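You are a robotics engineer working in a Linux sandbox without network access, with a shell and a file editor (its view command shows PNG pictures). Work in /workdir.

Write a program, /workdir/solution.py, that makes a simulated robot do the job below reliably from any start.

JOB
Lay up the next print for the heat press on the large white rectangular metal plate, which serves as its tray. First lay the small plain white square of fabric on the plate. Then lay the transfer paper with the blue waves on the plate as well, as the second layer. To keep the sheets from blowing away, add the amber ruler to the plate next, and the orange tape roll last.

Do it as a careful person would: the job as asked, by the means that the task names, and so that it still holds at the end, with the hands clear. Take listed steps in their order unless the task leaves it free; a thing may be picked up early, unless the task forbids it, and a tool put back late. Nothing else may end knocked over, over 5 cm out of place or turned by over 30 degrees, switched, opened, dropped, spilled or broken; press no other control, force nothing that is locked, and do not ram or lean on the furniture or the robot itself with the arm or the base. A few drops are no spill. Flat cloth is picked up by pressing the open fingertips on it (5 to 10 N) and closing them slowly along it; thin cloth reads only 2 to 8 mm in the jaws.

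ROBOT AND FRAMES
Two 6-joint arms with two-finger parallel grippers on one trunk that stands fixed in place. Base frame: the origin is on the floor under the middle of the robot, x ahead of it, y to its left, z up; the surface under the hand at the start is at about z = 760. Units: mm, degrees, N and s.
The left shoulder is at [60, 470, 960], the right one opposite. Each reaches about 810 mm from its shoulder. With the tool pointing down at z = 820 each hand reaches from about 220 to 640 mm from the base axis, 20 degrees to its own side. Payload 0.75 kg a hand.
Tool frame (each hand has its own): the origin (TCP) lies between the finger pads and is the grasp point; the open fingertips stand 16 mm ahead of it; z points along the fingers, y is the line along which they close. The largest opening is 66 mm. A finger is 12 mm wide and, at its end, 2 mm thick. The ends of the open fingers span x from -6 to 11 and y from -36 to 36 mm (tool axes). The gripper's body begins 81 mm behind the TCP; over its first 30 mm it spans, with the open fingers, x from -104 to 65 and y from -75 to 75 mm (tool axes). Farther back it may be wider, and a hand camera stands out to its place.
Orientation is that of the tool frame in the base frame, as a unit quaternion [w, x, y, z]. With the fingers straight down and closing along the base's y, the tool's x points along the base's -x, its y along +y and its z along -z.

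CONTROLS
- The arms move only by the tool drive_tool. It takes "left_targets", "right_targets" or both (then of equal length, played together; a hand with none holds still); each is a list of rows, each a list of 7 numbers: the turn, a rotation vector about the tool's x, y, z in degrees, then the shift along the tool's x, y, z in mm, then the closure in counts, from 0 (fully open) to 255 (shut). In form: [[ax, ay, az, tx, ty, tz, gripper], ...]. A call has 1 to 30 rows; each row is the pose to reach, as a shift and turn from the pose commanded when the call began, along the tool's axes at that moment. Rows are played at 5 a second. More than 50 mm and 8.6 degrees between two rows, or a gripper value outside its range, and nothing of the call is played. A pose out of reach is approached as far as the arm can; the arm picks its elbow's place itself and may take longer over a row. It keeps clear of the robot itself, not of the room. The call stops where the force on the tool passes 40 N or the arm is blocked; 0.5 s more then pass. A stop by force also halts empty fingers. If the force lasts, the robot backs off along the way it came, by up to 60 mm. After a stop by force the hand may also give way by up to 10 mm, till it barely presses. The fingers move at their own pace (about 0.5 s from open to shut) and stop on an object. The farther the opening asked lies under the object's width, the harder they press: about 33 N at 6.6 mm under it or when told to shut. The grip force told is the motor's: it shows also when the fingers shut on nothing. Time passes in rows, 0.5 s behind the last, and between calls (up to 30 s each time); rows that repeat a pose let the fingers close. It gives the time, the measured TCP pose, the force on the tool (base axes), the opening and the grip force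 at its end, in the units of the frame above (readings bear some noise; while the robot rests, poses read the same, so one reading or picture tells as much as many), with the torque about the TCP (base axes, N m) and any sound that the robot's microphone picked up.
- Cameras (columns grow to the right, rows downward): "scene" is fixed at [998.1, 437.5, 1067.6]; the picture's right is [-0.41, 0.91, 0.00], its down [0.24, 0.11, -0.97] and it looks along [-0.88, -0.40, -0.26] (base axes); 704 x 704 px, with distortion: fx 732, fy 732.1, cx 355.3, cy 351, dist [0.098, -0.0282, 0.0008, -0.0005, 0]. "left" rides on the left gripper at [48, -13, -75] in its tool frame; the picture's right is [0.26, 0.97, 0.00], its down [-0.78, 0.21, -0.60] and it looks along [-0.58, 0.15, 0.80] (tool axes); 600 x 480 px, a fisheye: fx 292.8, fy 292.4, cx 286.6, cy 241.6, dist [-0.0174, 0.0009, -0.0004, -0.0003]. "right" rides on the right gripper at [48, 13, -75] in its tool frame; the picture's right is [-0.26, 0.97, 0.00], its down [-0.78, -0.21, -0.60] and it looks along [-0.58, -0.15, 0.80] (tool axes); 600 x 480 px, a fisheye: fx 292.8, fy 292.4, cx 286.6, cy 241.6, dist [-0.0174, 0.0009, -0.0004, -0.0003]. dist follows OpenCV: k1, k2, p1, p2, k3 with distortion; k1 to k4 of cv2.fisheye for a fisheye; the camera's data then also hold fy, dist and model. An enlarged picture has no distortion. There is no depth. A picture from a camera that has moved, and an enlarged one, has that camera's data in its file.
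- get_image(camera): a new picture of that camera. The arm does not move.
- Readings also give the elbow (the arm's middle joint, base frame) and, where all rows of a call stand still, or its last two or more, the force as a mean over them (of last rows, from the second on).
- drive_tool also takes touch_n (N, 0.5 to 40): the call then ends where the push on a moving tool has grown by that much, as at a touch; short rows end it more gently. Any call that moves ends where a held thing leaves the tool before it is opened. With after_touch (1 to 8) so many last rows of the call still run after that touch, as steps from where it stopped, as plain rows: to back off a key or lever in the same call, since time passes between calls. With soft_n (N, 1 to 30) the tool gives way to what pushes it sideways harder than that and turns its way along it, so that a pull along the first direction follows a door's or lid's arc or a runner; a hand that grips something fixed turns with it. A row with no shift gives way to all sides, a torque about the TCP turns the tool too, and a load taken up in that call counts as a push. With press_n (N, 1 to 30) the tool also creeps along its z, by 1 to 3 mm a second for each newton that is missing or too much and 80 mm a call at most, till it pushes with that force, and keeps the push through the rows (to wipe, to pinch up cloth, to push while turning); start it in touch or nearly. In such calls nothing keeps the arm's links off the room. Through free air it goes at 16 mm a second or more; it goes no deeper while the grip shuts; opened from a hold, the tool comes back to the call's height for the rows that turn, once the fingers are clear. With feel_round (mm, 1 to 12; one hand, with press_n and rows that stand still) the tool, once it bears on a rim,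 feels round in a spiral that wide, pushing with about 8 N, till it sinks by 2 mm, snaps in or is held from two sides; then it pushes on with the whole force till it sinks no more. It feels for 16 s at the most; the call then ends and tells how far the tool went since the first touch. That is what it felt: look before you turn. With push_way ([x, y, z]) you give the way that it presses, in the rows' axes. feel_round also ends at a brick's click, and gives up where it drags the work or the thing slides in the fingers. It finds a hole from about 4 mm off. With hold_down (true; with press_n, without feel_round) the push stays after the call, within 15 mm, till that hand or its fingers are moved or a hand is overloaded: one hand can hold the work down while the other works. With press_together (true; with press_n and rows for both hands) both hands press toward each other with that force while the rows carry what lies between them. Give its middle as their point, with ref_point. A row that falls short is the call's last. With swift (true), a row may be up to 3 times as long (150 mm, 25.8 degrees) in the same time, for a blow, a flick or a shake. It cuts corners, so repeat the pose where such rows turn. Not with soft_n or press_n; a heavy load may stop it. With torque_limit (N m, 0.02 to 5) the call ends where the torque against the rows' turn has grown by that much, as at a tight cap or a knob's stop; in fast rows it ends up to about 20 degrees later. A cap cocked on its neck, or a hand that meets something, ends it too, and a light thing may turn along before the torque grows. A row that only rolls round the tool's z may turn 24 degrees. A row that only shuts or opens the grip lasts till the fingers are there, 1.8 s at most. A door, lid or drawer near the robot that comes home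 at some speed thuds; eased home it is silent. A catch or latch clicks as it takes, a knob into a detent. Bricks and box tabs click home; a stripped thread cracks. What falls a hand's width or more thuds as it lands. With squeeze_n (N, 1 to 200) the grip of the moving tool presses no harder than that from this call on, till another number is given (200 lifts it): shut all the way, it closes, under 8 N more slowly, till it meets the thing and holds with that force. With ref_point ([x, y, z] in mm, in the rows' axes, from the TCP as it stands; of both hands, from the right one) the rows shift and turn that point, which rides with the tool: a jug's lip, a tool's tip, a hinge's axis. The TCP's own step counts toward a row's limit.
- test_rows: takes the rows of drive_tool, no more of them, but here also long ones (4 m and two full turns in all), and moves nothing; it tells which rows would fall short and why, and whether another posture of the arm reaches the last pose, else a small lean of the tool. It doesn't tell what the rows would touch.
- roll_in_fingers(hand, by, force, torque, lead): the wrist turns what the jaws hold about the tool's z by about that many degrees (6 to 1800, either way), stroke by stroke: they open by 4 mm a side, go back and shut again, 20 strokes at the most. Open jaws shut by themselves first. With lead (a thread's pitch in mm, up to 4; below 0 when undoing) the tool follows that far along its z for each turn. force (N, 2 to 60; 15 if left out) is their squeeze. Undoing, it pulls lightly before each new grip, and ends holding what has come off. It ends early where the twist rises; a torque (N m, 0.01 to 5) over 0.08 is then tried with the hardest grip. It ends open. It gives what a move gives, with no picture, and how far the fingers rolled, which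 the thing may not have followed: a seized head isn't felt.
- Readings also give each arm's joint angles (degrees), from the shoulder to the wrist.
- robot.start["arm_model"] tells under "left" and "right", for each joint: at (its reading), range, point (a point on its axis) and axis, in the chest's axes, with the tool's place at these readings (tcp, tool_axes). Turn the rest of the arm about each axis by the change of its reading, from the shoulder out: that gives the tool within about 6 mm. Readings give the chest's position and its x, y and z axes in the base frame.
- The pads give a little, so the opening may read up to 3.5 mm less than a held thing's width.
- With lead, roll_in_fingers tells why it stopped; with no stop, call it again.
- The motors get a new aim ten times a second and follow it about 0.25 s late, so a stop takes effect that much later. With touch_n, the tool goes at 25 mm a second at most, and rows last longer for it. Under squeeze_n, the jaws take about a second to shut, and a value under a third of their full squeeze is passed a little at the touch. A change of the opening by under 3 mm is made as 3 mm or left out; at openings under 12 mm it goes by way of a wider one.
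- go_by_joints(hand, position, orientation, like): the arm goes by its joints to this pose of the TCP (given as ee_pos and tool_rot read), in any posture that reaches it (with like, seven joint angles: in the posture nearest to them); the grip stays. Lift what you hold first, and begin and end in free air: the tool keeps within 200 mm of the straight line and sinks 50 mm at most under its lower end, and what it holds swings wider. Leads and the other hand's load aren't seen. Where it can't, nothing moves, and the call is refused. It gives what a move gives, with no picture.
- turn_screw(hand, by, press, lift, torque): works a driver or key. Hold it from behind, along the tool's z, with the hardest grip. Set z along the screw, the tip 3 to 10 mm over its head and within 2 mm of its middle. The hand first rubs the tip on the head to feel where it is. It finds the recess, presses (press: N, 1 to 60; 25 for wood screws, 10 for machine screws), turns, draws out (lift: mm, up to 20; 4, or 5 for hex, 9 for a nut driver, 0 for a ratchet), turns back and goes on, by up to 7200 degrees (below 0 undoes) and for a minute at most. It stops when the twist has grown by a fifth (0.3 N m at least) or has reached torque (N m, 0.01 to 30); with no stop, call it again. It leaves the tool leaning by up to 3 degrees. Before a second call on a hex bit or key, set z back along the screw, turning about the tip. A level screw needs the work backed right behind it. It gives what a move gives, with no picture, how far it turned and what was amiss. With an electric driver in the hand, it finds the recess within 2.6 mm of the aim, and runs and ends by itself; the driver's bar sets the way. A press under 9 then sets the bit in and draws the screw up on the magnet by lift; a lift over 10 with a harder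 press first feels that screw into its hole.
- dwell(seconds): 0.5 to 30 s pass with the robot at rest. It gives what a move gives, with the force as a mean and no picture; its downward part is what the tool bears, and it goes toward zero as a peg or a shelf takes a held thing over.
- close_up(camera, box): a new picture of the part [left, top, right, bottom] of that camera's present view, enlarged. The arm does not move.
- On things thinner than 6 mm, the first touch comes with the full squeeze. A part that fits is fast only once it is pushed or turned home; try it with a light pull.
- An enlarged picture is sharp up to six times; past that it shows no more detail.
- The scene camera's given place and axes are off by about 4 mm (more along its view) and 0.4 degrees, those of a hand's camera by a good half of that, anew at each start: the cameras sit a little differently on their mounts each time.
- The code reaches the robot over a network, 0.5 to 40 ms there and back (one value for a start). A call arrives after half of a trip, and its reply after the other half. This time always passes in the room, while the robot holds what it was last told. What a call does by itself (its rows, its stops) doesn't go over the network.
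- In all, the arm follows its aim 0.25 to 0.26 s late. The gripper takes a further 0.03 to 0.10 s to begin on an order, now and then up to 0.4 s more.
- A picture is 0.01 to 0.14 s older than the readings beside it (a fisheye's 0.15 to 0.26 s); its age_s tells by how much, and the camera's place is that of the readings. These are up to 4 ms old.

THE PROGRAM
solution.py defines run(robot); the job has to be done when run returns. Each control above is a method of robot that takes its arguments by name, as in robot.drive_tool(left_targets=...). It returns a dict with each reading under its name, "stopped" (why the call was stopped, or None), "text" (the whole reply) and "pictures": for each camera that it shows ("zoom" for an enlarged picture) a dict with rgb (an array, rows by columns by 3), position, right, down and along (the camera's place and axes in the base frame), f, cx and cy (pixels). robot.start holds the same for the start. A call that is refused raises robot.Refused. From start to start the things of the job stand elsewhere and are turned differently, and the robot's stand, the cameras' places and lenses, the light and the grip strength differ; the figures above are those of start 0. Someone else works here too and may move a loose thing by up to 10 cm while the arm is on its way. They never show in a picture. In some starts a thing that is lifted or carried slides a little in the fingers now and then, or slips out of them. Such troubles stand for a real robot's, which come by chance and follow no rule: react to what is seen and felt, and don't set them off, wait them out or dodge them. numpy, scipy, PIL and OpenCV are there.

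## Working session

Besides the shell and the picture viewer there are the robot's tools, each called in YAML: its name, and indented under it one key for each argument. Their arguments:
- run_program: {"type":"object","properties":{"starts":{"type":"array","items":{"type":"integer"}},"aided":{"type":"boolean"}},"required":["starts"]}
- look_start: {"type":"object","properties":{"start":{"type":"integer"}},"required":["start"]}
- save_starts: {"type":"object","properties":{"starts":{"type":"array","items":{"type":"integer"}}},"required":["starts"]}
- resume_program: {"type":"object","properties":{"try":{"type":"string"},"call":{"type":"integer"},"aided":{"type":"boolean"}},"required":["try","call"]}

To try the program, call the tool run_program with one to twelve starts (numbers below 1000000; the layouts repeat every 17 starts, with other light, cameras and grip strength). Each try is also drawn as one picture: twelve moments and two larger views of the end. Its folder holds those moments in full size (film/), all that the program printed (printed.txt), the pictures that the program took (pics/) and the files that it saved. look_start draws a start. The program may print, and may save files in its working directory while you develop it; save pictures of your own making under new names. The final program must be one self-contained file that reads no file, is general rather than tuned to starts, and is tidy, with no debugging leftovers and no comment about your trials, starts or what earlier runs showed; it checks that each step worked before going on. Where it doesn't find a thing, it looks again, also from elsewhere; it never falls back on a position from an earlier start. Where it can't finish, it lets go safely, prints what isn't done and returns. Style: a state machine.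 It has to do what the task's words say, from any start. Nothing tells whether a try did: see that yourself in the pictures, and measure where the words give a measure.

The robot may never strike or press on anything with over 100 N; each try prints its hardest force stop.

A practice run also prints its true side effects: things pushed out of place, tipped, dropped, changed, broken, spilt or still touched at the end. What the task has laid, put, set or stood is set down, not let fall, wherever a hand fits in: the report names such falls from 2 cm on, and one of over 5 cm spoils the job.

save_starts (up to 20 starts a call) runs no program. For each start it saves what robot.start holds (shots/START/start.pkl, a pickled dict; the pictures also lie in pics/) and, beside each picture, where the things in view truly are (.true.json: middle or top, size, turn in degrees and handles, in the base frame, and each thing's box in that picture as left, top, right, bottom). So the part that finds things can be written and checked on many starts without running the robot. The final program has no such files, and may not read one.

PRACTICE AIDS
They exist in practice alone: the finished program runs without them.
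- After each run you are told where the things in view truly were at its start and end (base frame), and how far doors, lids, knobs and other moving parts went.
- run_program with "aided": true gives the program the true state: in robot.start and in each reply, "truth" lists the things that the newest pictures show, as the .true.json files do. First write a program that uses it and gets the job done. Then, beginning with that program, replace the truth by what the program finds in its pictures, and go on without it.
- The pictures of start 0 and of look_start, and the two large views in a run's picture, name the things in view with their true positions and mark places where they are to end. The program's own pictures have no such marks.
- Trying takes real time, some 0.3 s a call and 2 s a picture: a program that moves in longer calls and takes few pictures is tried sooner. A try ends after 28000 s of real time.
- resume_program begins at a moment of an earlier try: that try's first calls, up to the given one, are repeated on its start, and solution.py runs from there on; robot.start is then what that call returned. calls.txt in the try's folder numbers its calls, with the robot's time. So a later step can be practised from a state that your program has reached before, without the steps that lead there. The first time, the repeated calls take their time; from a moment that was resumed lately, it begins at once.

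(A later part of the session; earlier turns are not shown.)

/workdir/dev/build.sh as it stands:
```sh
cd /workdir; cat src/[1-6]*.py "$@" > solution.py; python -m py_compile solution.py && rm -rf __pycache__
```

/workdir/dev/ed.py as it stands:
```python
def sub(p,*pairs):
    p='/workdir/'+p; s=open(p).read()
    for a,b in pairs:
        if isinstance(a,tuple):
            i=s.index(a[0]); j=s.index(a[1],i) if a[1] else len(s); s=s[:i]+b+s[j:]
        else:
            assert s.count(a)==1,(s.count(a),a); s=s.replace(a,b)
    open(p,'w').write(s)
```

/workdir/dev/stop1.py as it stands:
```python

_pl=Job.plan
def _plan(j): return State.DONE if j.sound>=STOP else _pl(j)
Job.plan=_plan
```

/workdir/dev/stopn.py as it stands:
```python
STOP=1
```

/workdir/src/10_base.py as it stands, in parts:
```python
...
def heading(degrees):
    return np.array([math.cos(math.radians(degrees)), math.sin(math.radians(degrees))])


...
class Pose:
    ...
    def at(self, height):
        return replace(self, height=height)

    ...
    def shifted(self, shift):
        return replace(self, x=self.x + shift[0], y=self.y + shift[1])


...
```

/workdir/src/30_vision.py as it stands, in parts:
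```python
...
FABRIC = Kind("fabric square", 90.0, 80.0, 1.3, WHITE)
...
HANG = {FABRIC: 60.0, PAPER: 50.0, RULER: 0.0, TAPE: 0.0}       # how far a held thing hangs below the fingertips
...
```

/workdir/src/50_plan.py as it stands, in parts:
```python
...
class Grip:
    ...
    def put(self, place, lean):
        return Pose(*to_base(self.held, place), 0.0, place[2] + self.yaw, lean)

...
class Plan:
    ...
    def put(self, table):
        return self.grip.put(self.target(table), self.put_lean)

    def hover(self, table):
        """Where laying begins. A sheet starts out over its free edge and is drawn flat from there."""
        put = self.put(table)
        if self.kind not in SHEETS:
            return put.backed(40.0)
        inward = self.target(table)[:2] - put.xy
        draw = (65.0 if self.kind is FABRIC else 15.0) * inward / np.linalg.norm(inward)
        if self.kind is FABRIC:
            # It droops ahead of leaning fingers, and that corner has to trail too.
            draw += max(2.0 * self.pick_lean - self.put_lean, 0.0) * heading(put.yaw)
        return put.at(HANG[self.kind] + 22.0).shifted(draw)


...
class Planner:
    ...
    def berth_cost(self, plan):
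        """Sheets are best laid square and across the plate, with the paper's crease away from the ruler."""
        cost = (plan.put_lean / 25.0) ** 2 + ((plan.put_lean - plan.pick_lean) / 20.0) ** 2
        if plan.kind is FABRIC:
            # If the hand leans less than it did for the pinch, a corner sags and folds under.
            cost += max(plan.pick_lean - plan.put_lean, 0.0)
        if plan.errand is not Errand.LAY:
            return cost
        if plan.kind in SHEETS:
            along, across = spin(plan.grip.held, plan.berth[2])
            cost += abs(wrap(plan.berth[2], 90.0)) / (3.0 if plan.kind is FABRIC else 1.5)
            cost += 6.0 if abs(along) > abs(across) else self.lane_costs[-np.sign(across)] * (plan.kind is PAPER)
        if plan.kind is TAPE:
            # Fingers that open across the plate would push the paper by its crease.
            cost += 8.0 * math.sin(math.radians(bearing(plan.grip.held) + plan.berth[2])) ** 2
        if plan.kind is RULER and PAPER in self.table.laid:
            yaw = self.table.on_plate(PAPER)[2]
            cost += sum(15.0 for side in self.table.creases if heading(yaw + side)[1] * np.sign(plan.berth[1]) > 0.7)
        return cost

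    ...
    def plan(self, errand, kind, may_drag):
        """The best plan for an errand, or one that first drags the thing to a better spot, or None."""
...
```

```bash
cd /workdir && python - <<'E'
import sys; sys.path.insert(0,'dev')
from ed import sub
sub('src/50_plan.py',
('''            # If the hand leans less than it did for the pinch, a corner sags and folds under.
            cost += max(plan.pick_lean - plan.put_lean, 0.0)
''','''            # It droops ahead of leaning fingers, and that corner folds under unless they lean further.
            cost += 0.7 * max(min(2.0 * plan.pick_lean, plan.pick_lean + 25.0) - plan.put_lean, 0.0)
'''),
('''        draw = (65.0 if self.kind is FABRIC else 15.0) * inward / np.linalg.norm(inward)
        if self.kind is FABRIC:
            # It droops ahead of leaning fingers, and that corner has to trail too.
            draw += max(2.0 * self.pick_lean - self.put_lean, 0.0) * heading(put.yaw)
        return put.at(HANG[self.kind] + 22.0).shifted(draw)
''','''        draw = 65.0 if self.kind is FABRIC else 15.0
        return put.at(HANG[self.kind] + 22.0).shifted(draw * inward / np.linalg.norm(inward))
'''))
E
sh dev/build.sh; python dev/tp.py | cut -c1-40; SH=9,-3,0 python dev/tp.py 1 3 5 6 7 13| cut -c1-40;  sh dev/build.sh dev/wrap.py dev/stopn.py dev/stop1.py
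```

```text
 0 | r 13.4 l15/40 s487/565 k  0 | l  5.
 1 | r 12.8 l20/45 s547/564 k 12 | l  0.
 2 | r 16.8 l15/45 s526/565 k 24 | l  5.
 3 | l 17.9 l25/45 s584/317 k  0 | l  0.
 4 | r  0.6 l 5/10 s503/542 k  0 | r  0.
 5 | r 12.0 l15/40 s551/555 k  0 | l  0.
 6 | r  9.6 l15/30 s551/550 k  0 | l  0.
 7 | l  7.3 l20/40 s564/353 k  0 | l  0.
 8 | r 10.5 l15/40 s487/559 k 12 | l  1.
 9 | r 10.3 l10/30 s528/560 k  0 | l  1.
10 | r 11.6 l15/40 s526/566 k 12 | l  3.
11 | r  9.7 l10/35 s466/561 k 12 | l  4.
12 | r  9.7 l15/45 s526/569 k  0 | l  4.
13 | l  7.3 l20/40 s564/359 k  0 | l  0.
14 | r  6.8 l15/40 s456/561 k  0 | r  3.
15 | r  0.6 l 5/10 s503/513 k  0 | r  0.
16 | r  0.5 l 5/10 s540/509 k  0 | r  0.
 1 | r 13.1 l20/45 s552/565 k 12 | l  1.
 3 | l 20.9 l30/45 s580/326 k  0 | l  0.
 5 | r 12.4 l20/40 s542/558 k  0 | l  0.
 6 | r 10.0 l15/30 s555/552 k  0 | l  0.
 7 | l  9.0 l20/40 s572/361 k  0 | l  0.
13 | l  9.0 l20/40 s572/366 k  0 | l  0.
```

```bash
cd /workdir && sed -i 's/cost += 0.7 \* max(min(2.0/cost += 0.4 * max(min(2.0/' src/50_plan.py && sh dev/build.sh; python dev/tp.py 1 3 5 6 7 13| cut -c1-40; SH=9,-3,0 python dev/tp.py 1 3 5 6 7 13| cut -c1-40;  sh dev/build.sh dev/wrap.py dev/stopn.py dev/stop1.py
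```

```text
 1 | r 12.8 l20/45 s547/564 k 12 | l  0.
 3 | l 15.5 l30/45 s571/317 k  0 | l  0.
 5 | r 12.0 l15/40 s551/555 k  0 | l  0.
 6 | r  9.6 l15/30 s551/550 k  0 | l  0.
 7 | l  7.3 l20/40 s564/353 k  0 | l  0.
13 | l  7.3 l20/40 s564/359 k  0 | l  0.
 1 | r 13.1 l20/45 s552/565 k 12 | l  1.
 3 | l 17.9 l30/45 s580/326 k  0 | l  0.
 5 | r 12.4 l20/40 s542/558 k  0 | l  0.
 6 | r 10.0 l15/30 s555/552 k  0 | l  0.
 7 | l  9.0 l20/40 s572/361 k  0 | l  0.
13 | l  9.0 l20/40 s572/366 k  0 | l  0.
```

run_program:
  starts: [234,239,226,262,258,256,251,241]
  aided: true

```text
start 234: the program ran to its end; ended at 72 s after 33 calls; force stops 0; side effects: none; picture: runs/024_start234/film.png
truly, at the start (base frame, mm): blank fabric patch middle [440.0, -40.0, 761.0], its own corners [[397.0, 2.0, 761.0], [403.0, -88.0, 761.0], [483.0, -82.0, 761.0], [477.0, 8.0, 761.0]], 100% lying open; blank photo plate middle [383.0, 147.0, 761.0], turned 76.0 degrees; wave transfer middle [320.0, -40.0, 760.0], its own corners [[275.0, 14.0, 760.0], [266.0, -86.0, 760.0], [365.0, -94.0, 760.0], [374.0, 5.0, 760.0]], 100% lying open; amber ruler middle [370.0, 464.0, 761.0], turned 154.0 degrees; heat tape roll middle [287.0, 307.0, 766.0], turned 104.0 degrees; sticky roll middle [526.0, 178.0, 786.0], turned to 0.0 degrees (shut 0.0, open 360.0); lint roller middle [523.0, 232.0, 786.0], turned -86.0 degrees; flower transfer middle [570.0, 520.0, 760.0], its own corners [[515.0, 564.0, 760.0], [526.0, 465.0, 760.0], [625.0, 475.0, 760.0], [615.0, 575.0, 760.0]], 100% lying open
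truly, at the end (base frame, mm): blank fabric patch middle [384.0, 133.0, 762.0], its own corners [[327.0, 120.0, 762.0], [402.0, 76.0, 762.0], [443.0, 145.0, 762.0], [365.0, 189.0, 762.0]], 100% lying open; blank photo plate middle [383.0, 147.0, 761.0], turned 76.0 degrees; wave transfer middle [320.0, -40.0, 760.0], its own corners [[275.0, 14.0, 760.0], [266.0, -86.0, 760.0], [365.0, -94.0, 760.0], [374.0, 5.0, 760.0]], 100% lying open; amber ruler middle [370.0, 464.0, 761.0], turned 154.0 degrees; heat tape roll middle [287.0, 307.0, 766.0], turned 104.0 degrees; sticky roll middle [526.0, 178.0, 786.0], turned to 0.0 degrees (shut 0.0, open 360.0); lint roller middle [523.0, 232.0, 786.0], turned -86.0 degrees
truly, parts that move: sticky roll turns from 0 (shut) to 360 (open) degrees: 0 at the start, 0 to 0 on the way, 0 at the end
Not done: wave transfer, ruler, tape roll

start 239: the program ran to its end; ended at 76 s after 34 calls; force stops 0; side effects: none; picture: runs/024_start239/film.png
truly, at the start (base frame, mm): blank fabric patch middle [490.0, -40.0, 761.0], its own corners [[447.0, 2.0, 761.0], [453.0, -88.0, 761.0], [533.0, -82.0, 761.0], [527.0, 8.0, 761.0]], 100% lying open; blank photo plate middle [401.0, 129.0, 761.0], turned 114.0 degrees; wave transfer middle [370.0, -40.0, 760.0], its own corners [[325.0, 14.0, 760.0], [316.0, -86.0, 760.0], [415.0, -94.0, 760.0], [424.0, 5.0, 760.0]], 100% lying open; amber ruler middle [435.0, 509.0, 761.0], turned -166.0 degrees; heat tape roll middle [356.0, 376.0, 766.0], turned -86.0 degrees; lint roller middle [573.0, 322.0, 786.0], turned -86.0 degrees; sticky roll middle [576.0, 268.0, 786.0], turned to 0.0 degrees (shut 0.0, open 360.0); flower transfer middle [620.0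, 520.0, 760.0], its own corners [[565.0, 564.0, 760.0], [576.0, 465.0, 760.0], [675.0, 475.0, 760.0], [665.0, 575.0, 760.0]], 100% lying open
truly, at the end (base frame, mm): blank fabric patch middle [402.0, 125.0, 762.0], its own corners [[419.0, 182.0, 763.0], [344.0, 136.0, 764.0], [384.0, 68.0, 762.0], [461.0, 114.0, 762.0]], 100% lying open; blank photo plate middle [401.0, 129.0, 761.0], turned 114.0 degrees; wave transfer middle [370.0, -40.0, 760.0], its own corners [[325.0, 14.0, 760.0], [316.0, -86.0, 760.0], [415.0, -94.0, 760.0], [424.0, 5.0, 760.0]], 100% lying open; amber ruler middle [435.0, 509.0, 761.0], turned -166.0 degrees; heat tape roll middle [356.0, 376.0, 766.0], turned -86.0 degrees; sticky roll middle [576.0, 268.0, 786.0], turned to 0.0 degrees (shut 0.0, open 360.0); lint roller middle [573.0, 322.0, 786.0], turned -86.0 degrees
truly, parts that move: sticky roll turns from 0 (shut) to 360 (open) degrees: 0 at the start, 0 to 0 on the way, 0 at the end
Not done: wave transfer, ruler, tape roll

start 226: the program ran to its end; ended at 77 s after 36 calls; force stops 0; side effects: none; picture: runs/024_start226/film.png
truly, at the start (base frame, mm): blank fabric patch middle [490.0, -40.0, 761.0], its own corners [[447.0, 2.0, 761.0], [453.0, -88.0, 761.0], [533.0, -82.0, 761.0], [527.0, 8.0, 761.0]], 100% lying open; blank photo plate middle [389.0, 114.0, 761.0], turned 82.0 degrees; wave transfer middle [370.0, -40.0, 760.0], its own corners [[325.0, 14.0, 760.0], [316.0, -86.0, 760.0], [415.0, -94.0, 760.0], [424.0, 5.0, 760.0]], 100% lying open; amber ruler middle [440.0, 492.0, 761.0], turned -42.0 degrees; heat tape roll middle [395.0, 283.0, 766.0], turned -12.0 degrees; lint roller middle [573.0, 247.0, 786.0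], turned -86.0 degrees; sticky roll middle [576.0, 193.0, 786.0], turned to 0.0 degrees (shut 0.0, open 360.0); flower transfer middle [620.0, 520.0, 760.0], its own corners [[565.0, 564.0, 760.0], [576.0, 465.0, 760.0], [675.0, 475.0, 760.0], [665.0, 575.0, 760.0]], 100% lying open
truly, at the end (base frame, mm): blank fabric patch middle [406.0, 116.0, 764.0], its own corners [[363.0, 76.0, 762.0], [446.0, 93.0, 766.0], [454.0, 149.0, 762.0], [365.0, 156.0, 762.0]], 96% lying open; blank photo plate middle [389.0, 114.0, 761.0], turned 82.0 degrees; wave transfer middle [370.0, -40.0, 760.0], its own corners [[325.0, 14.0, 760.0], [316.0, -86.0, 760.0], [415.0, -94.0, 760.0], [424.0, 5.0, 760.0]], 100% lying open; amber ruler middle [440.0, 492.0, 761.0], turned -42.0 degrees; heat tape roll middle [395.0, 283.0, 766.0], turned -12.0 degrees; sticky roll middle [576.0, 193.0, 786.0], turned to 0.0 degrees (shut 0.0, open 360.0); lint roller middle [573.0, 247.0, 786.0], turned -86.0 degrees
truly, parts that move: sticky roll turns from 0 (shut) to 360 (open) degrees: 0 at the start, 0 to 0 on the way, 0 at the end
Not done: wave transfer, ruler, tape roll

start 262: the program ran to its end; ended at 74 s after 32 calls; force stops 0; side effects: none; picture: runs/024_start262/film.png
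truly, at the start (base frame, mm): blank fabric patch middle [440.0, -40.0, 761.0], its own corners [[397.0, 2.0, 761.0], [403.0, -88.0, 761.0], [483.0, -82.0, 761.0], [477.0, 8.0, 761.0]], 100% lying open; blank photo plate middle [385.0, 150.0, 761.0], turned 74.0 degrees; wave transfer middle [320.0, -40.0, 760.0], its own corners [[275.0, 14.0, 760.0], [266.0, -86.0, 760.0], [365.0, -94.0, 760.0], [374.0, 5.0, 760.0]], 100% lying open; amber ruler middle [437.0, 456.0, 761.0], turned -33.0 degrees; heat tape roll middle [254.0, 387.0, 766.0], turned -177.0 degrees; lint roller middle [523.0, 225.0, 786.0], turned -86.0 degrees; sticky roll middle [526.0, 171.0, 786.0], turned to 0.0 degrees (shut 0.0, open 360.0); flower transfer middle [570.0, 520.0, 760.0], its own corners [[515.0, 564.0, 760.0], [526.0, 465.0, 760.0], [625.0, 475.0, 760.0], [615.0, 575.0, 760.0]], 100% lying open
truly, at the end (base frame, mm): blank fabric patch middle [390.0, 151.0, 763.0], its own corners [[338.0, 122.0, 762.0], [407.0, 154.0, 762.0], [446.0, 170.0, 762.0], [361.0, 199.0, 762.0]], 90% lying open; blank photo plate middle [385.0, 150.0, 761.0], turned 74.0 degrees; wave transfer middle [320.0, -40.0, 760.0], its own corners [[275.0, 14.0, 760.0], [266.0, -86.0, 760.0], [365.0, -94.0, 760.0], [374.0, 5.0, 760.0]], 100% lying open; amber ruler middle [437.0, 456.0, 761.0], turned -33.0 degrees; heat tape roll middle [254.0, 387.0, 766.0], turned -177.0 degrees; sticky roll middle [526.0, 171.0, 786.0], turned to 0.0 degrees (shut 0.0, open 360.0); lint roller middle [523.0, 225.0, 786.0], turned -86.0 degrees
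truly, parts that move: sticky roll turns from 0 (shut) to 360 (open) degrees: 0 at the start, 0 to 0 on the way, 0 at the end
Not done: wave transfer, ruler, tape roll

start 258: the program ran to its end; ended at 71 s after 32 calls; force stops 0; side effects: none; picture: runs/024_start258/film.png
truly, at the start (base frame, mm): blank fabric patch middle [490.0, -40.0, 761.0], its own corners [[447.0, 2.0, 761.0], [453.0, -88.0, 761.0], [533.0, -82.0, 761.0], [527.0, 8.0, 761.0]], 100% lying open; blank photo plate middle [346.0, 215.0, 761.0], turned -11.0 degrees; wave transfer middle [370.0, -40.0, 760.0], its own corners [[325.0, 14.0, 760.0], [316.0, -85.0, 760.0], [415.0, -94.0, 760.0], [424.0, 5.0, 760.0]], 100% lying open; amber ruler middle [438.0, 559.0, 761.0], turned -124.0 degrees; heat tape roll middle [332.0, 423.0, 766.0], turned -46.0 degrees; lint roller middle [573.0, 329.0, 786.0], turned -86.0 degrees; sticky roll middle [576.0, 275.0, 786.0], turned to 0.0 degrees (shut 0.0, open 360.0); flower transfer middle [620.0, 520.0, 760.0], its own corners [[565.0, 564.0, 760.0], [576.0, 465.0, 760.0], [675.0, 476.0, 760.0], [664.0, 575.0, 760.0]], 100% lying open
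truly, at the end (base frame, mm): blank fabric patch middle [342.0, 215.0, 762.0], its own corners [[329.0, 273.0, 765.0], [285.0, 196.0, 762.0], [354.0, 157.0, 762.0], [398.0, 234.0, 762.0]], 100% lying open; blank photo plate middle [346.0, 215.0, 761.0], turned -11.0 degrees; wave transfer middle [370.0, -40.0, 760.0], its own corners [[325.0, 14.0, 760.0], [316.0, -85.0, 760.0], [415.0, -94.0, 760.0], [424.0, 5.0, 760.0]], 100% lying open; amber ruler middle [438.0, 559.0, 761.0], turned -124.0 degrees; heat tape roll middle [332.0, 423.0, 766.0], turned -46.0 degrees; sticky roll middle [576.0, 275.0, 786.0], turned to 0.0 degrees (shut 0.0, open 360.0); lint roller middle [573.0, 329.0, 786.0], turned -86.0 degrees; flower transfer middle [620.0, 520.0, 760.0], its own corners [[565.0, 564.0, 760.0], [576.0, 465.0, 760.0], [675.0, 476.0, 760.0], [664.0, 575.0, 760.0]], 100% lying open
truly, parts that move: sticky roll turns from 0 (shut) to 360 (open) degrees: 0 at the start, 0 to 0 on the way, 0 at the end
Not done: wave transfer, ruler, tape roll

start 256: the program ran to its end; ended at 84 s after 35 calls; force stops 0; side effects: none; picture: runs/024_start256/film.png
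truly, at the start (base frame, mm): blank fabric patch middle [490.0, -40.0, 761.0], its own corners [[447.0, 2.0, 761.0], [453.0, -88.0, 761.0], [533.0, -82.0, 761.0], [527.0, 8.0, 761.0]], 100% lying open; blank photo plate middle [401.0, 129.0, 761.0], turned 114.0 degrees; wave transfer middle [370.0, -40.0, 760.0], its own corners [[325.0, 14.0, 760.0], [316.0, -86.0, 760.0], [415.0, -94.0, 760.0], [424.0, 5.0, 760.0]], 100% lying open; amber ruler middle [435.0, 509.0, 761.0], turned -166.0 degrees; heat tape roll middle [356.0, 376.0, 766.0], turned -86.0 degrees; lint roller middle [573.0, 322.0, 786.0], turned -86.0 degrees; sticky roll middle [576.0, 268.0, 786.0], turned to 0.0 degrees (shut 0.0, open 360.0); flower transfer middle [620.0, 520.0, 760.0], its own corners [[565.0, 564.0, 760.0], [576.0, 465.0, 760.0], [675.0, 475.0, 760.0], [665.0, 575.0, 760.0]], 100% lying open
truly, at the end (base frame, mm): blank fabric patch middle [400.0, 130.0, 762.0], its own corners [[418.0, 187.0, 762.0], [342.0, 141.0, 764.0], [383.0, 73.0, 762.0], [459.0, 120.0, 762.0]], 100% lying open; blank photo plate middle [401.0, 129.0, 761.0], turned 114.0 degrees; wave transfer middle [370.0, -40.0, 760.0], its own corners [[325.0, 14.0, 760.0], [316.0, -86.0, 760.0], [415.0, -94.0, 760.0], [424.0, 5.0, 760.0]], 100% lying open; amber ruler middle [435.0, 509.0, 761.0], turned -166.0 degrees; heat tape roll middle [356.0, 376.0, 766.0], turned -86.0 degrees; sticky roll middle [576.0, 268.0, 786.0], turned to 0.0 degrees (shut 0.0, open 360.0); lint roller middle [573.0, 322.0, 786.0], turned -86.0 degrees
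truly, parts that move: sticky roll turns from 0 (shut) to 360 (open) degrees: 0 at the start, 0 to 0 on the way, 0 at the end
Not done: wave transfer, ruler, tape roll

start 251: the program ran to its end; ended at 64 s after 31 calls; force stops 0; side effects: none; picture: runs/024_start251/film.png
truly, at the start (base frame, mm): blank fabric patch middle [440.0, -40.0, 761.0], its own corners [[397.0, 2.0, 761.0], [403.0, -88.0, 761.0], [483.0, -82.0, 761.0], [477.0, 8.0, 761.0]], 100% lying open; blank photo plate middle [383.0, 147.0, 761.0], turned 76.0 degrees; wave transfer middle [320.0, -40.0, 760.0], its own corners [[275.0, 14.0, 760.0], [266.0, -86.0, 760.0], [365.0, -94.0, 760.0], [374.0, 5.0, 760.0]], 100% lying open; amber ruler middle [370.0, 464.0, 761.0], turned 154.0 degrees; heat tape roll middle [287.0, 307.0, 766.0], turned 104.0 degrees; lint roller middle [523.0, 232.0, 786.0], turned -86.0 degrees; sticky roll middle [526.0, 178.0, 786.0], turned to 0.0 degrees (shut 0.0, open 360.0); flower transfer middle [570.0, 520.0, 760.0], its own corners [[515.0, 564.0, 760.0], [526.0, 465.0, 760.0], [625.0, 475.0, 760.0], [615.0, 575.0, 760.0]], 100% lying open
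truly, at the end (base frame, mm): blank fabric patch middle [384.0, 145.0, 762.0], its own corners [[333.0, 114.0, 763.0], [420.0, 97.0, 762.0], [436.0, 176.0, 764.0], [348.0, 192.0, 763.0]], 100% lying open; blank photo plate middle [383.0, 147.0, 761.0], turned 76.0 degrees; wave transfer middle [320.0, -40.0, 760.0], its own corners [[275.0, 14.0, 760.0], [266.0, -86.0, 760.0], [365.0, -94.0, 760.0], [374.0, 5.0, 760.0]], 100% lying open; amber ruler middle [370.0, 464.0, 761.0], turned 154.0 degrees; heat tape roll middle [287.0, 307.0, 766.0], turned 104.0 degrees; sticky roll middle [526.0, 178.0, 786.0], turned to 0.0 degrees (shut 0.0, open 360.0); lint roller middle [523.0, 232.0, 786.0], turned -86.0 degrees
truly, parts that move: sticky roll turns from 0 (shut) to 360 (open) degrees: 0 at the start, 0 to 0 on the way, 0 at the end
Not done: wave transfer, ruler, tape roll

start 241: the program ran to its end; ended at 107 s after 56 calls; force stops 0; side effects: none; picture: runs/024_start241/film.png
truly, at the start (base frame, mm): blank fabric patch middle [490.0, -40.0, 761.0], its own corners [[447.0, 2.0, 761.0], [453.0, -88.0, 761.0], [533.0, -82.0, 761.0], [527.0, 8.0, 761.0]], 100% lying open; blank photo plate middle [346.0, 215.0, 761.0], turned -11.0 degrees; wave transfer middle [370.0, -40.0, 760.0], its own corners [[325.0, 14.0, 760.0], [316.0, -85.0, 760.0], [415.0, -94.0, 760.0], [424.0, 5.0, 760.0]], 100% lying open; amber ruler middle [438.0, 559.0, 761.0], turned -124.0 degrees; heat tape roll middle [332.0, 423.0, 766.0], turned -46.0 degrees; lint roller middle [573.0, 329.0, 786.0], turned -86.0 degrees; sticky roll middle [576.0, 275.0, 786.0], turned to 0.0 degrees (shut 0.0, open 360.0); flower transfer middle [620.0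, 520.0, 760.0], its own corners [[565.0, 564.0, 760.0], [576.0, 465.0, 760.0], [675.0, 476.0, 760.0], [664.0, 575.0, 760.0]], 100% lying open
truly, at the end (base frame, mm): blank fabric patch middle [352.0, 220.0, 762.0], its own corners [[315.0, 267.0, 762.0], [309.0, 179.0, 762.0], [388.0, 172.0, 762.0], [394.0, 261.0, 762.0]], 100% lying open; blank photo plate middle [346.0, 215.0, 761.0], turned -11.0 degrees; wave transfer middle [370.0, -40.0, 760.0], its own corners [[325.0, 14.0, 760.0], [316.0, -85.0, 760.0], [415.0, -94.0, 760.0], [424.0, 5.0, 760.0]], 100% lying open; amber ruler middle [438.0, 559.0, 761.0], turned -124.0 degrees; heat tape roll middle [332.0, 423.0, 766.0], turned -46.0 degrees; sticky roll middle [576.0, 275.0, 786.0], turned to 0.0 degrees (shut 0.0, open 360.0); lint roller middle [573.0, 329.0, 786.0], turned -86.0 degrees; flower transfer middle [620.0, 520.0, 760.0], its own corners [[565.0, 564.0, 760.0], [576.0, 465.0, 760.0], [675.0, 476.0, 760.0], [664.0, 575.0, 760.0]], 100% lying open
truly, parts that move: sticky roll turns from 0 (shut) to 360 (open) degrees: 0 at the start, 0 to 0 on the way, 0 at the end
Not done: wave transfer, ruler, tape roll
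```

```bash
cd /workdir && python dev/fh.py 024
```

```text
t226 r 15/40 st 549/553 | -48, 10 y-16 o0.34 |   8,  4 y  1 o0.84 |  17,  6 y 11 o0.96 | drift 0,1 h4 0,3 h3
t234 l 15/30 st 569/371 | -51, 10 y  5 o0.46 |  11,  0 y -8 o0.76 |  13,  4 y-15 o1.00 | drift 0,1 h2 2,4 h1
t239 r 20/45 st 549/564 | -15, 36 y 23 o0.31 |  11,-11 y 25 o0.71 |   0,  4 y  7 o1.00 | drift -2,-1 h0 -3,-1 h0
t241 l 30/45 st 576/323 |   1,-48 y -4 o0.45 |   4,-10 y  8 o0.68 |   5, -4 y  7 o1.00 | drift -1,-1 h3 -1,-2 h2
t251 l 20/40 st 561/356 | -37,  6 y -8 o0.38 |   4, -4 y -6 o0.84 |   1,  1 y  3 o1.00 | drift 1,2 h3 2,3 h2
t256 r 20/45 st 546/562 | -24, 38 y  7 o0.28 |   0, -4 y 14 o0.80 |   0, -1 y  7 o1.00 | drift -1,0 h3 -4,0 h2
t258 l 30/45 st 578/325 |  -7,-49 y-22 o0.56 |   0,  7 y-22 o0.76 |   0,  4 y-18 o1.00 | drift 0,-1 h3 -1,-3 h2
t262 l 20/40 st 564/354 | -43,  0 y-14 o0.35 |  -6,  0 y  2 o0.59 | -11,  0 y 17 o0.90 | drift 1,2 h3 4,6 h2
```

```bash
cd /workdir && cat dev/build.sh && sh dev/build.sh && wc -l solution.py && awk 'length>120' solution.py | wc -l && cat solution.py | sed -n 1,420p
```

```text
cd /workdir; cat src/[1-6]*.py "$@" > solution.py; python -m py_compile solution.py && rm -rf __pycache__
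1519 solution.py
3
import copy
import math
from collections import Counter
from dataclasses import dataclass, replace
from enum import Enum, auto

import cv2
import numpy as np
from scipy.ndimage import map_coordinates

TABLE_Z = 760.0
TIP = 16.0                      # fingertips ahead of the TCP
FULL_OPEN = 66.0
UP = np.array([0.0, 0.0, 1.0])


# ---------------------------------------------------------------- geometry

def turn(rotvec_deg):
    return cv2.Rodrigues(np.radians(np.asarray(rotvec_deg, float)))[0]


def rotvec(matrix):
    return np.degrees(cv2.Rodrigues(np.ascontiguousarray(matrix))[0].ravel())


def from_quaternion(quaternion):
    w, x, y, z = np.asarray(quaternion, float) / np.linalg.norm(quaternion)
    return np.array([[1 - 2 * (y * y + z * z), 2 * (x * y - w * z), 2 * (x * z + w * y)],
                     [2 * (x * y + w * z), 1 - 2 * (x * x + z * z), 2 * (y * z - w * x)],
                     [2 * (x * z - w * y), 2 * (y * z + w * x), 1 - 2 * (x * x + y * y)]])


def nearest_rotation(matrix):
    u, _, v = np.linalg.svd(matrix)
    return u @ v


def heading(degrees):
    return np.array([math.cos(math.radians(degrees)), math.sin(math.radians(degrees))])


def bearing(vector):
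    return math.degrees(math.atan2(vector[1], vector[0]))


def wrap(degrees, period=360.0):
    return (degrees + period / 2) % period - period / 2


def spin(points, degrees):
    c, s = heading(degrees)
    return np.asarray(points, float) @ np.array([[c, s], [-s, c]])


@dataclass(frozen=True)
class Pose:
    """Where the fingertips are, and how the hand stands over them.

    With all angles zero the fingers point down and close along the base's y.
    `yaw` turns the hand about the vertical, `lean` tips the fingers forward
    about their closing line, and `roll` raises the finger on the tool's +y side.
    """
    x: float
    y: float
    height: float               # of the fingertips' lowest corner over the table
    yaw: float
    lean: float = 0.0
    roll: float = 0.0

    @property
    def xy(self):
        return np.array([self.x, self.y])

    @property
    def axes(self):
        return (turn([0, 0, self.yaw]) @ turn([self.roll, 0, 0]) @ turn([0, -self.lean, 0])
                @ np.diag([-1.0, 1.0, -1.0]))

    @property
    def tcp(self):
        corner = 6.0 * abs(math.sin(math.radians(self.lean)))
        return np.array([self.x, self.y, TABLE_Z + self.height + corner]) - TIP * self.axes[:, 2]

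    @staticmethod
    def of(tcp, axes):
        yaw = bearing(axes[:, 1]) - 90.0
        roll = math.degrees(math.asin(axes[2, 1]))
        local = turn([-roll, 0, 0]) @ turn([0, 0, -yaw]) @ axes
        lean = math.degrees(math.atan2(-local[2, 0], -local[0, 0]))
        tip = tcp + TIP * axes[:, 2]
        corner = 6.0 * abs(math.sin(math.radians(lean)))
        return Pose(tip[0], tip[1], tip[2] - TABLE_Z - corner, yaw, lean, roll)

    def at(self, height):
        return replace(self, height=height)

    def backed(self, height):
        """The pose from which the fingers, going along their own line, come to this spot of the table."""
        return self.at(height).shifted(-height * math.tan(math.radians(self.lean)) * heading(self.yaw))

    def shifted(self, shift):
        return replace(self, x=self.x + shift[0], y=self.y + shift[1])


class Belief:
    """A Kalman filter over named groups of unknowns: the robot's errors and the things' places."""

    def __init__(self):
        self.mean, self.covariance = np.zeros(0), np.zeros((0, 0))
        self.slices = {}

    def __getitem__(self, key):
        return self.mean[self.slices[key]]

    def reset(self, key, sigmas, mean=0.0):
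        if key not in self.slices:
            self.slices[key] = slice(len(self.mean), len(self.mean) + len(sigmas))
            self.mean = np.pad(self.mean, (0, len(sigmas)))
            self.covariance = np.pad(self.covariance, (0, len(sigmas)))
        self.fade(key, sigmas, 0.0)
        self.mean[self.slices[key]] = mean

    def fade(self, key, sigmas, kept):
        """Keep only a share of what is known of a group; the rest is new noise."""
        part = self.slices[key]
        self.mean[part] *= kept
        self.covariance[part, :] *= kept
        self.covariance[:, part] *= kept
        self.loosen(key, np.asarray(sigmas) * math.sqrt(1.0 - kept ** 2))

    def loosen(self, key, sigmas):
        part = self.slices[key]
        self.covariance[part, part] += np.diag(np.square(sigmas))

    def link(self, blocks):
        """The matrix that maps all unknowns to a few quantities, from its blocks for each group."""
        matrix = np.zeros((len(next(iter(blocks.values()))), len(self.mean)))
        for key, block in blocks.items():
            matrix[:, self.slices[key]] = block
        return matrix

    def spread(self, link):
        return link @ self.covariance @ link.T

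    def update(self, link, change, covariance):
        """Take over a new estimate of the linked quantities."""
        before = self.spread(link)
        gain = np.linalg.solve(before, link @ self.covariance).T
        self.mean = self.mean + gain @ change
        self.covariance = self.covariance - gain @ (before - covariance) @ gain.T
        self.covariance = (self.covariance + self.covariance.T) / 2


# ---------------------------------------------------------------- arms

class Arm:
    """One arm: its kinematics, its learnt errors and closed-loop moves."""

    JOINTS = [0, 1, 3, 4, 5, 6]
    REACH = 590.0                                   # shoulder to wrist
    OFFSET_SIGMAS = [0.8, 0.6, 1.2, 2.2, 2.4, 2.4]  # true joint angles less their readings
    TRIM_SIGMAS = [1.0, 1.0, 0.7, 0.12, 0.12, 0.15]  # shift and turn that the offsets leave over

    def __init__(self, robot, side, belief):
        self.robot, self.side, self.belief = robot, side, belief
        self.sign = 1.0 if side == "left" else -1.0
        self.reading = robot.start
        model = robot.start["arm_model"][side]
        chest = np.array(robot.start["chest position"], float)
        axis = np.array(model["axis"], float)[self.JOINTS]
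        self.axis = axis / np.linalg.norm(axis, axis=1)[:, None]
        self.point = np.array(model["point"], float)[self.JOINTS] + chest
        self.rest = np.array(model["at"], float)[self.JOINTS]
        self.rest_tcp = np.array(model["tcp"], float) + chest
        self.rest_axes = nearest_rotation(np.array(model["tool_axes"], float).T)
        self.shoulder = self.point[1]
        self.hand_length = np.linalg.norm(self.rest_tcp - self.point[4])
        self.slack = np.zeros(6)                    # where each joint stands in its play, -1 to 1
        self.opening = FULL_OPEN                    # the opening asked of the fingers
        self.load = self.grip = None                # what they hold, and how
        belief.reset((side, "offsets"), self.OFFSET_SIGMAS)
        belief.reset((side, "trim"), self.TRIM_SIGMAS)

    # -- kinematics

    def forward(self, angles):
        """The TCP, the tool's axes, and their shift and turn per degree of each joint."""
        rotation, shift = np.eye(3), np.zeros(3)
        axes, points = [], []
        for axis, point, angle in zip(self.axis, self.point, angles - self.rest):
            axes.append(rotation @ axis)
            points.append(rotation @ point + shift)
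            step = turn(axis * angle)
            shift = shift + rotation @ (point - step @ point)
            rotation = rotation @ step
        tcp = rotation @ self.rest_tcp + shift
        axes = np.array(axes)
        jacobian = np.vstack([np.radians(np.cross(axes, tcp - np.array(points))).T, axes.T])
        return tcp, rotation @ self.rest_axes, jacobian

    def inverse(self, tcp, axes, angles):
        for _ in range(10):
            now, now_axes, jacobian = self.forward(angles)
            miss = np.r_[tcp - now, rotvec(axes @ now_axes.T)]
            if np.abs(miss).max() < 0.01:
                break
            step = np.linalg.solve(jacobian.T @ jacobian + 1e-3 * np.eye(6), jacobian.T @ miss)
            angles = angles + step / max(1.0, np.abs(step).max() / 10.0)
        return angles

    def play(self, tcp):
        """How many degrees each joint stays behind its aim."""
        span = np.linalg.norm((tcp - self.shoulder)[:2])
        return np.array([0.15, 0.35 + 0.0016 * span, 0.4, 0.15, 0.2, 0.18])

    def sag(self, tcp):
        """How many degrees each joint gives way under the arm's weight."""
        span = np.linalg.norm((tcp - self.shoulder)[:2])
        return np.array([0.0, 0.003 * (span - 230.0), 0.0, 0.0, 0.0, 0.0])

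    def aim(self, angles, tcp, slack):
        """The TCP and axes to command, for the joints to stand at these angles and so far into their play."""
        return self.forward(angles + self.play(tcp) * slack - self.sag(tcp))[:2]

    def wrist(self, pose):
        return pose.tcp - self.hand_length * pose.axes[:, 2]

    def stretch(self, pose):
        return np.linalg.norm(self.wrist(pose) - self.shoulder)

    def twist(self, pose):
        return wrap(pose.yaw - bearing(self.wrist(pose) - self.shoulder))

    def reaches(self, pose):
        span = np.linalg.norm((self.wrist(pose) - self.shoulder)[:2])
        return span > 200.0 and self.stretch(pose) <= self.REACH and abs(self.twist(pose)) < 140.0

    def between(self, start, end, share):
        """The pose part of the way along a move; the wrist runs straight, so it stays in reach."""
        def mix(a, b):
            return a + share * (b - a)
        wrist = mix(self.wrist(start), self.wrist(end))
        yaw = bearing(wrist - self.shoulder) + mix(self.twist(start), self.twist(end))
        pose = Pose(0.0, 0.0, mix(start.height, end.height), yaw,
                    mix(start.lean, end.lean), mix(start.roll, end.roll))
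        return pose.shifted(wrist - self.wrist(pose))

    # -- readings

    def read(self, name):
        return self.reading[f"{self.side}_{name}"]

    @property
    def angles(self):
        return np.array(self.read("joint angles"), float)[self.JOINTS]

    @property
    def true_angles(self):
        return self.angles + self.belief[self.side, "offsets"]

    @property
    def width(self):
        return self.read("width")

    def as_read(self):
        return np.array(self.read("ee_pos"), float), from_quaternion(self.read("tool_rot"))

    def tool(self):
        """The best estimate of the true TCP and tool axes."""
        tcp, axes = self.as_read()
        read_tcp, read_axes, _ = self.forward(self.angles)
        true_tcp, true_axes, _ = self.forward(self.true_angles)
        trim = self.belief[self.side, "trim"]
        return tcp + true_tcp - read_tcp + trim[:3], turn(trim[3:]) @ true_axes @ read_axes.T @ axes

    @property
    def pose(self):
        return Pose.of(*self.tool())

    # -- moves

    def drive(self, rows, **options):
        before = self.angles
        rows = [[float(value) for value in row] for row in rows]
        self.reading = self.robot.drive_tool(**{f"{self.side}_targets": rows}, **options)
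        kept = math.exp(-np.abs(self.angles - before).sum() / 80.0)
        self.belief.fade((self.side, "trim"), self.TRIM_SIGMAS, kept)
        return self.reading["stopped"]

    @staticmethod
    def counts(opening):
        return 255.0 * min(max(1.0 - opening / FULL_OPEN, 0.0), 1.0)

    def follow(self, poses, opening=None, **options):
        """Play a row for each pose, with every joint's play taken up. Returns why it stopped.

        With `opening`, the fingers go to that width on the way.
        """
        openings = np.full(len(poses), self.opening)
        if opening is not None:
            openings, self.opening = np.linspace(self.width, opening, len(poses) + 1)[1:], opening
        tcp, axes = self.tool()
        offsets = self.belief[self.side, "offsets"]
        angles, slack, rows = self.angles, self.slack, []
        model_tcp, model_axes, _ = self.forward(angles + offsets)
        origin, origin_axes = self.aim(angles, tcp, slack)
        for pose, width in zip(poses, openings):
            goal = self.inverse(model_tcp + pose.tcp - tcp, pose.axes @ axes.T @ model_axes,
                                angles + offsets) - offsets
            step = goal - angles
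            slack = slack + (np.sign(step) - slack) * np.clip(np.abs(step) / 0.08 - 0.2, 0.0, 1.0)
            angles = goal
            aim, aim_axes = self.aim(angles, pose.tcp, slack)
            row = np.r_[rotvec(origin_axes.T @ aim_axes), origin_axes.T @ (aim - origin), self.counts(width)]
            last = rows[-1] if rows else np.r_[np.zeros(6), row[6]]
            parts = math.ceil(max(np.linalg.norm((row - last)[:3]) / 8.0,
                                  np.linalg.norm((row - last)[3:6]) / 48.0, 0.1))
            rows += [last + (row - last) * k / parts for k in range(1, parts + 1)]
        stopped = self.drive((rows + [rows[-1]] * 2)[:30], **options)
        tcp = self.tool()[0]
        if stopped or len(rows) > 30:
            slack, angles = self.sag(tcp) / self.play(tcp), self.angles
        self.slack = np.clip(slack + (angles - self.angles) / self.play(tcp), -1.0, 1.0)
        return stopped

    def move(self, goal, pace=30.0, within=None, **options):
        """Ease to a pose at up to `pace` mm a row; with `within` (mm, degrees), correct till that near."""
        corrections, retries = 3 if within else 0, 4
        for _ in range(12):
            start = self.pose
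            sweep = max(abs(self.twist(goal) - self.twist(start)), abs(wrap(goal.yaw - start.yaw)))
            rows = max(np.linalg.norm(goal.tcp - start.tcp) / pace,
                       math.hypot(sweep, goal.lean - start.lean) / min(7.0, pace / 3.0))
            part = min(1.0, 14.0 / max(rows, 1.0))
            count = math.ceil(rows * part * math.pi / 2) + 1
            shares = part * (1.0 - np.cos(np.pi * np.arange(1, count + 1) / count)) / 2
            stopped = self.follow([self.between(start, goal, share) for share in shares], **options)
            if stopped:
                # Near full stretch the joints' friction alone can read as the force that stops a call.
                retries -= 1
                if retries < 0 or "force" not in stopped or self.stretch(self.pose) < 550.0:
                    return stopped
            if stopped or part < 1.0:
                continue
            if not corrections or self.near(goal, *within):
                break
            corrections -= 1
        return None

    def near(self, goal, distance, angle):
        pose = self.pose
        return (np.linalg.norm(pose.xy - goal.xy) <= distance
                and abs(pose.height - goal.height) <= 1.5 * distance
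                and abs(pose.roll - goal.roll) <= angle and abs(wrap(pose.yaw - goal.yaw)) <= 4 * angle)

    # -- contact

    def bearing_down(self, force):
        return {"press_n": force, "push_way": (-self.tool()[1][2]).tolist()}

    def press(self, force, opening=None, rows=8, roll=0.0):
        """Bear on what lies under the fingertips, while the fingers go to a new opening."""
        start = self.opening
        self.opening = start if opening is None else opening
        tilt = roll * self.tool()[1].T @ np.r_[heading(self.pose.yaw), 0.0]
        openings = np.r_[np.linspace(start, self.opening, rows + 1)[1:], self.opening, self.opening]
        stopped = self.drive([[*tilt, 0.0, 0.0, 0.0, self.counts(width)] for width in openings],
                             ref_point=[0.0, 0.0, TIP], **self.bearing_down(force))
        self.slack[1:3] = 0.5 if stopped else 1.0 + force / 8.0
        return stopped

    def note_touch(self, height):
        """Learn from the fingertips resting on something of this height."""
        lever = np.r_[UP, np.radians(np.cross(TIP * self.tool()[1][:, 2], UP))][None]
        link = self.belief.link({(self.side, "offsets"): lever @ self.forward(self.true_angles)[2],
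                                 (self.side, "trim"): lever})
        noise = 0.5 ** 2
        after = 1.0 / (1.0 / self.belief.spread(link) + 1.0 / noise)
        self.belief.update(link, after[0] / noise * (height - self.pose.height), after)

    def set_fingers(self, opening):
        self.opening = opening
        return self.drive([[0.0] * 6 + [self.counts(opening)]] * 4)

    def ease(self):
        """Take the push off the fingertips and leave them where they are."""
        tcp = self.tool()[0]
        origin, origin_axes = self.aim(self.angles, tcp, self.slack)
        aim, aim_axes = self.aim(self.angles, tcp, 0.0)
        row = np.r_[rotvec(origin_axes.T @ aim_axes), origin_axes.T @ (aim - origin), self.counts(self.opening)]
        self.slack = np.zeros(6)
        return self.drive([row] * 3)


# ---------------------------------------------------------------- things

HIDDEN, DARK, WHITE, BLUE, PINK, ORANGE = range(6)
CELL = 2.5                                          # mm in a cell of the top view
GRID = np.stack(np.meshgrid(np.arange(170.0, 770.0, CELL), np.arange(-380.0, 720.0, CELL)), axis=-1)


def cell_of(points):
    return (np.asarray(points)[..., :2] - GRID[0, 0]) / CELL


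def raised(points, height):
    return np.concatenate([points, np.zeros_like(points[..., :1]) + TABLE_Z + height], axis=-1)


def morph(mask, operation, cells):
    return cv2.morphologyEx(mask.astype(np.uint8), operation, np.ones((cells, cells))) > 0


def to_base(points, place):
    return spin(points, place[2]) + place[:2]


def to_own(points, place):
    return spin(np.asarray(points)[..., :2] - place[:2], -place[2])
```

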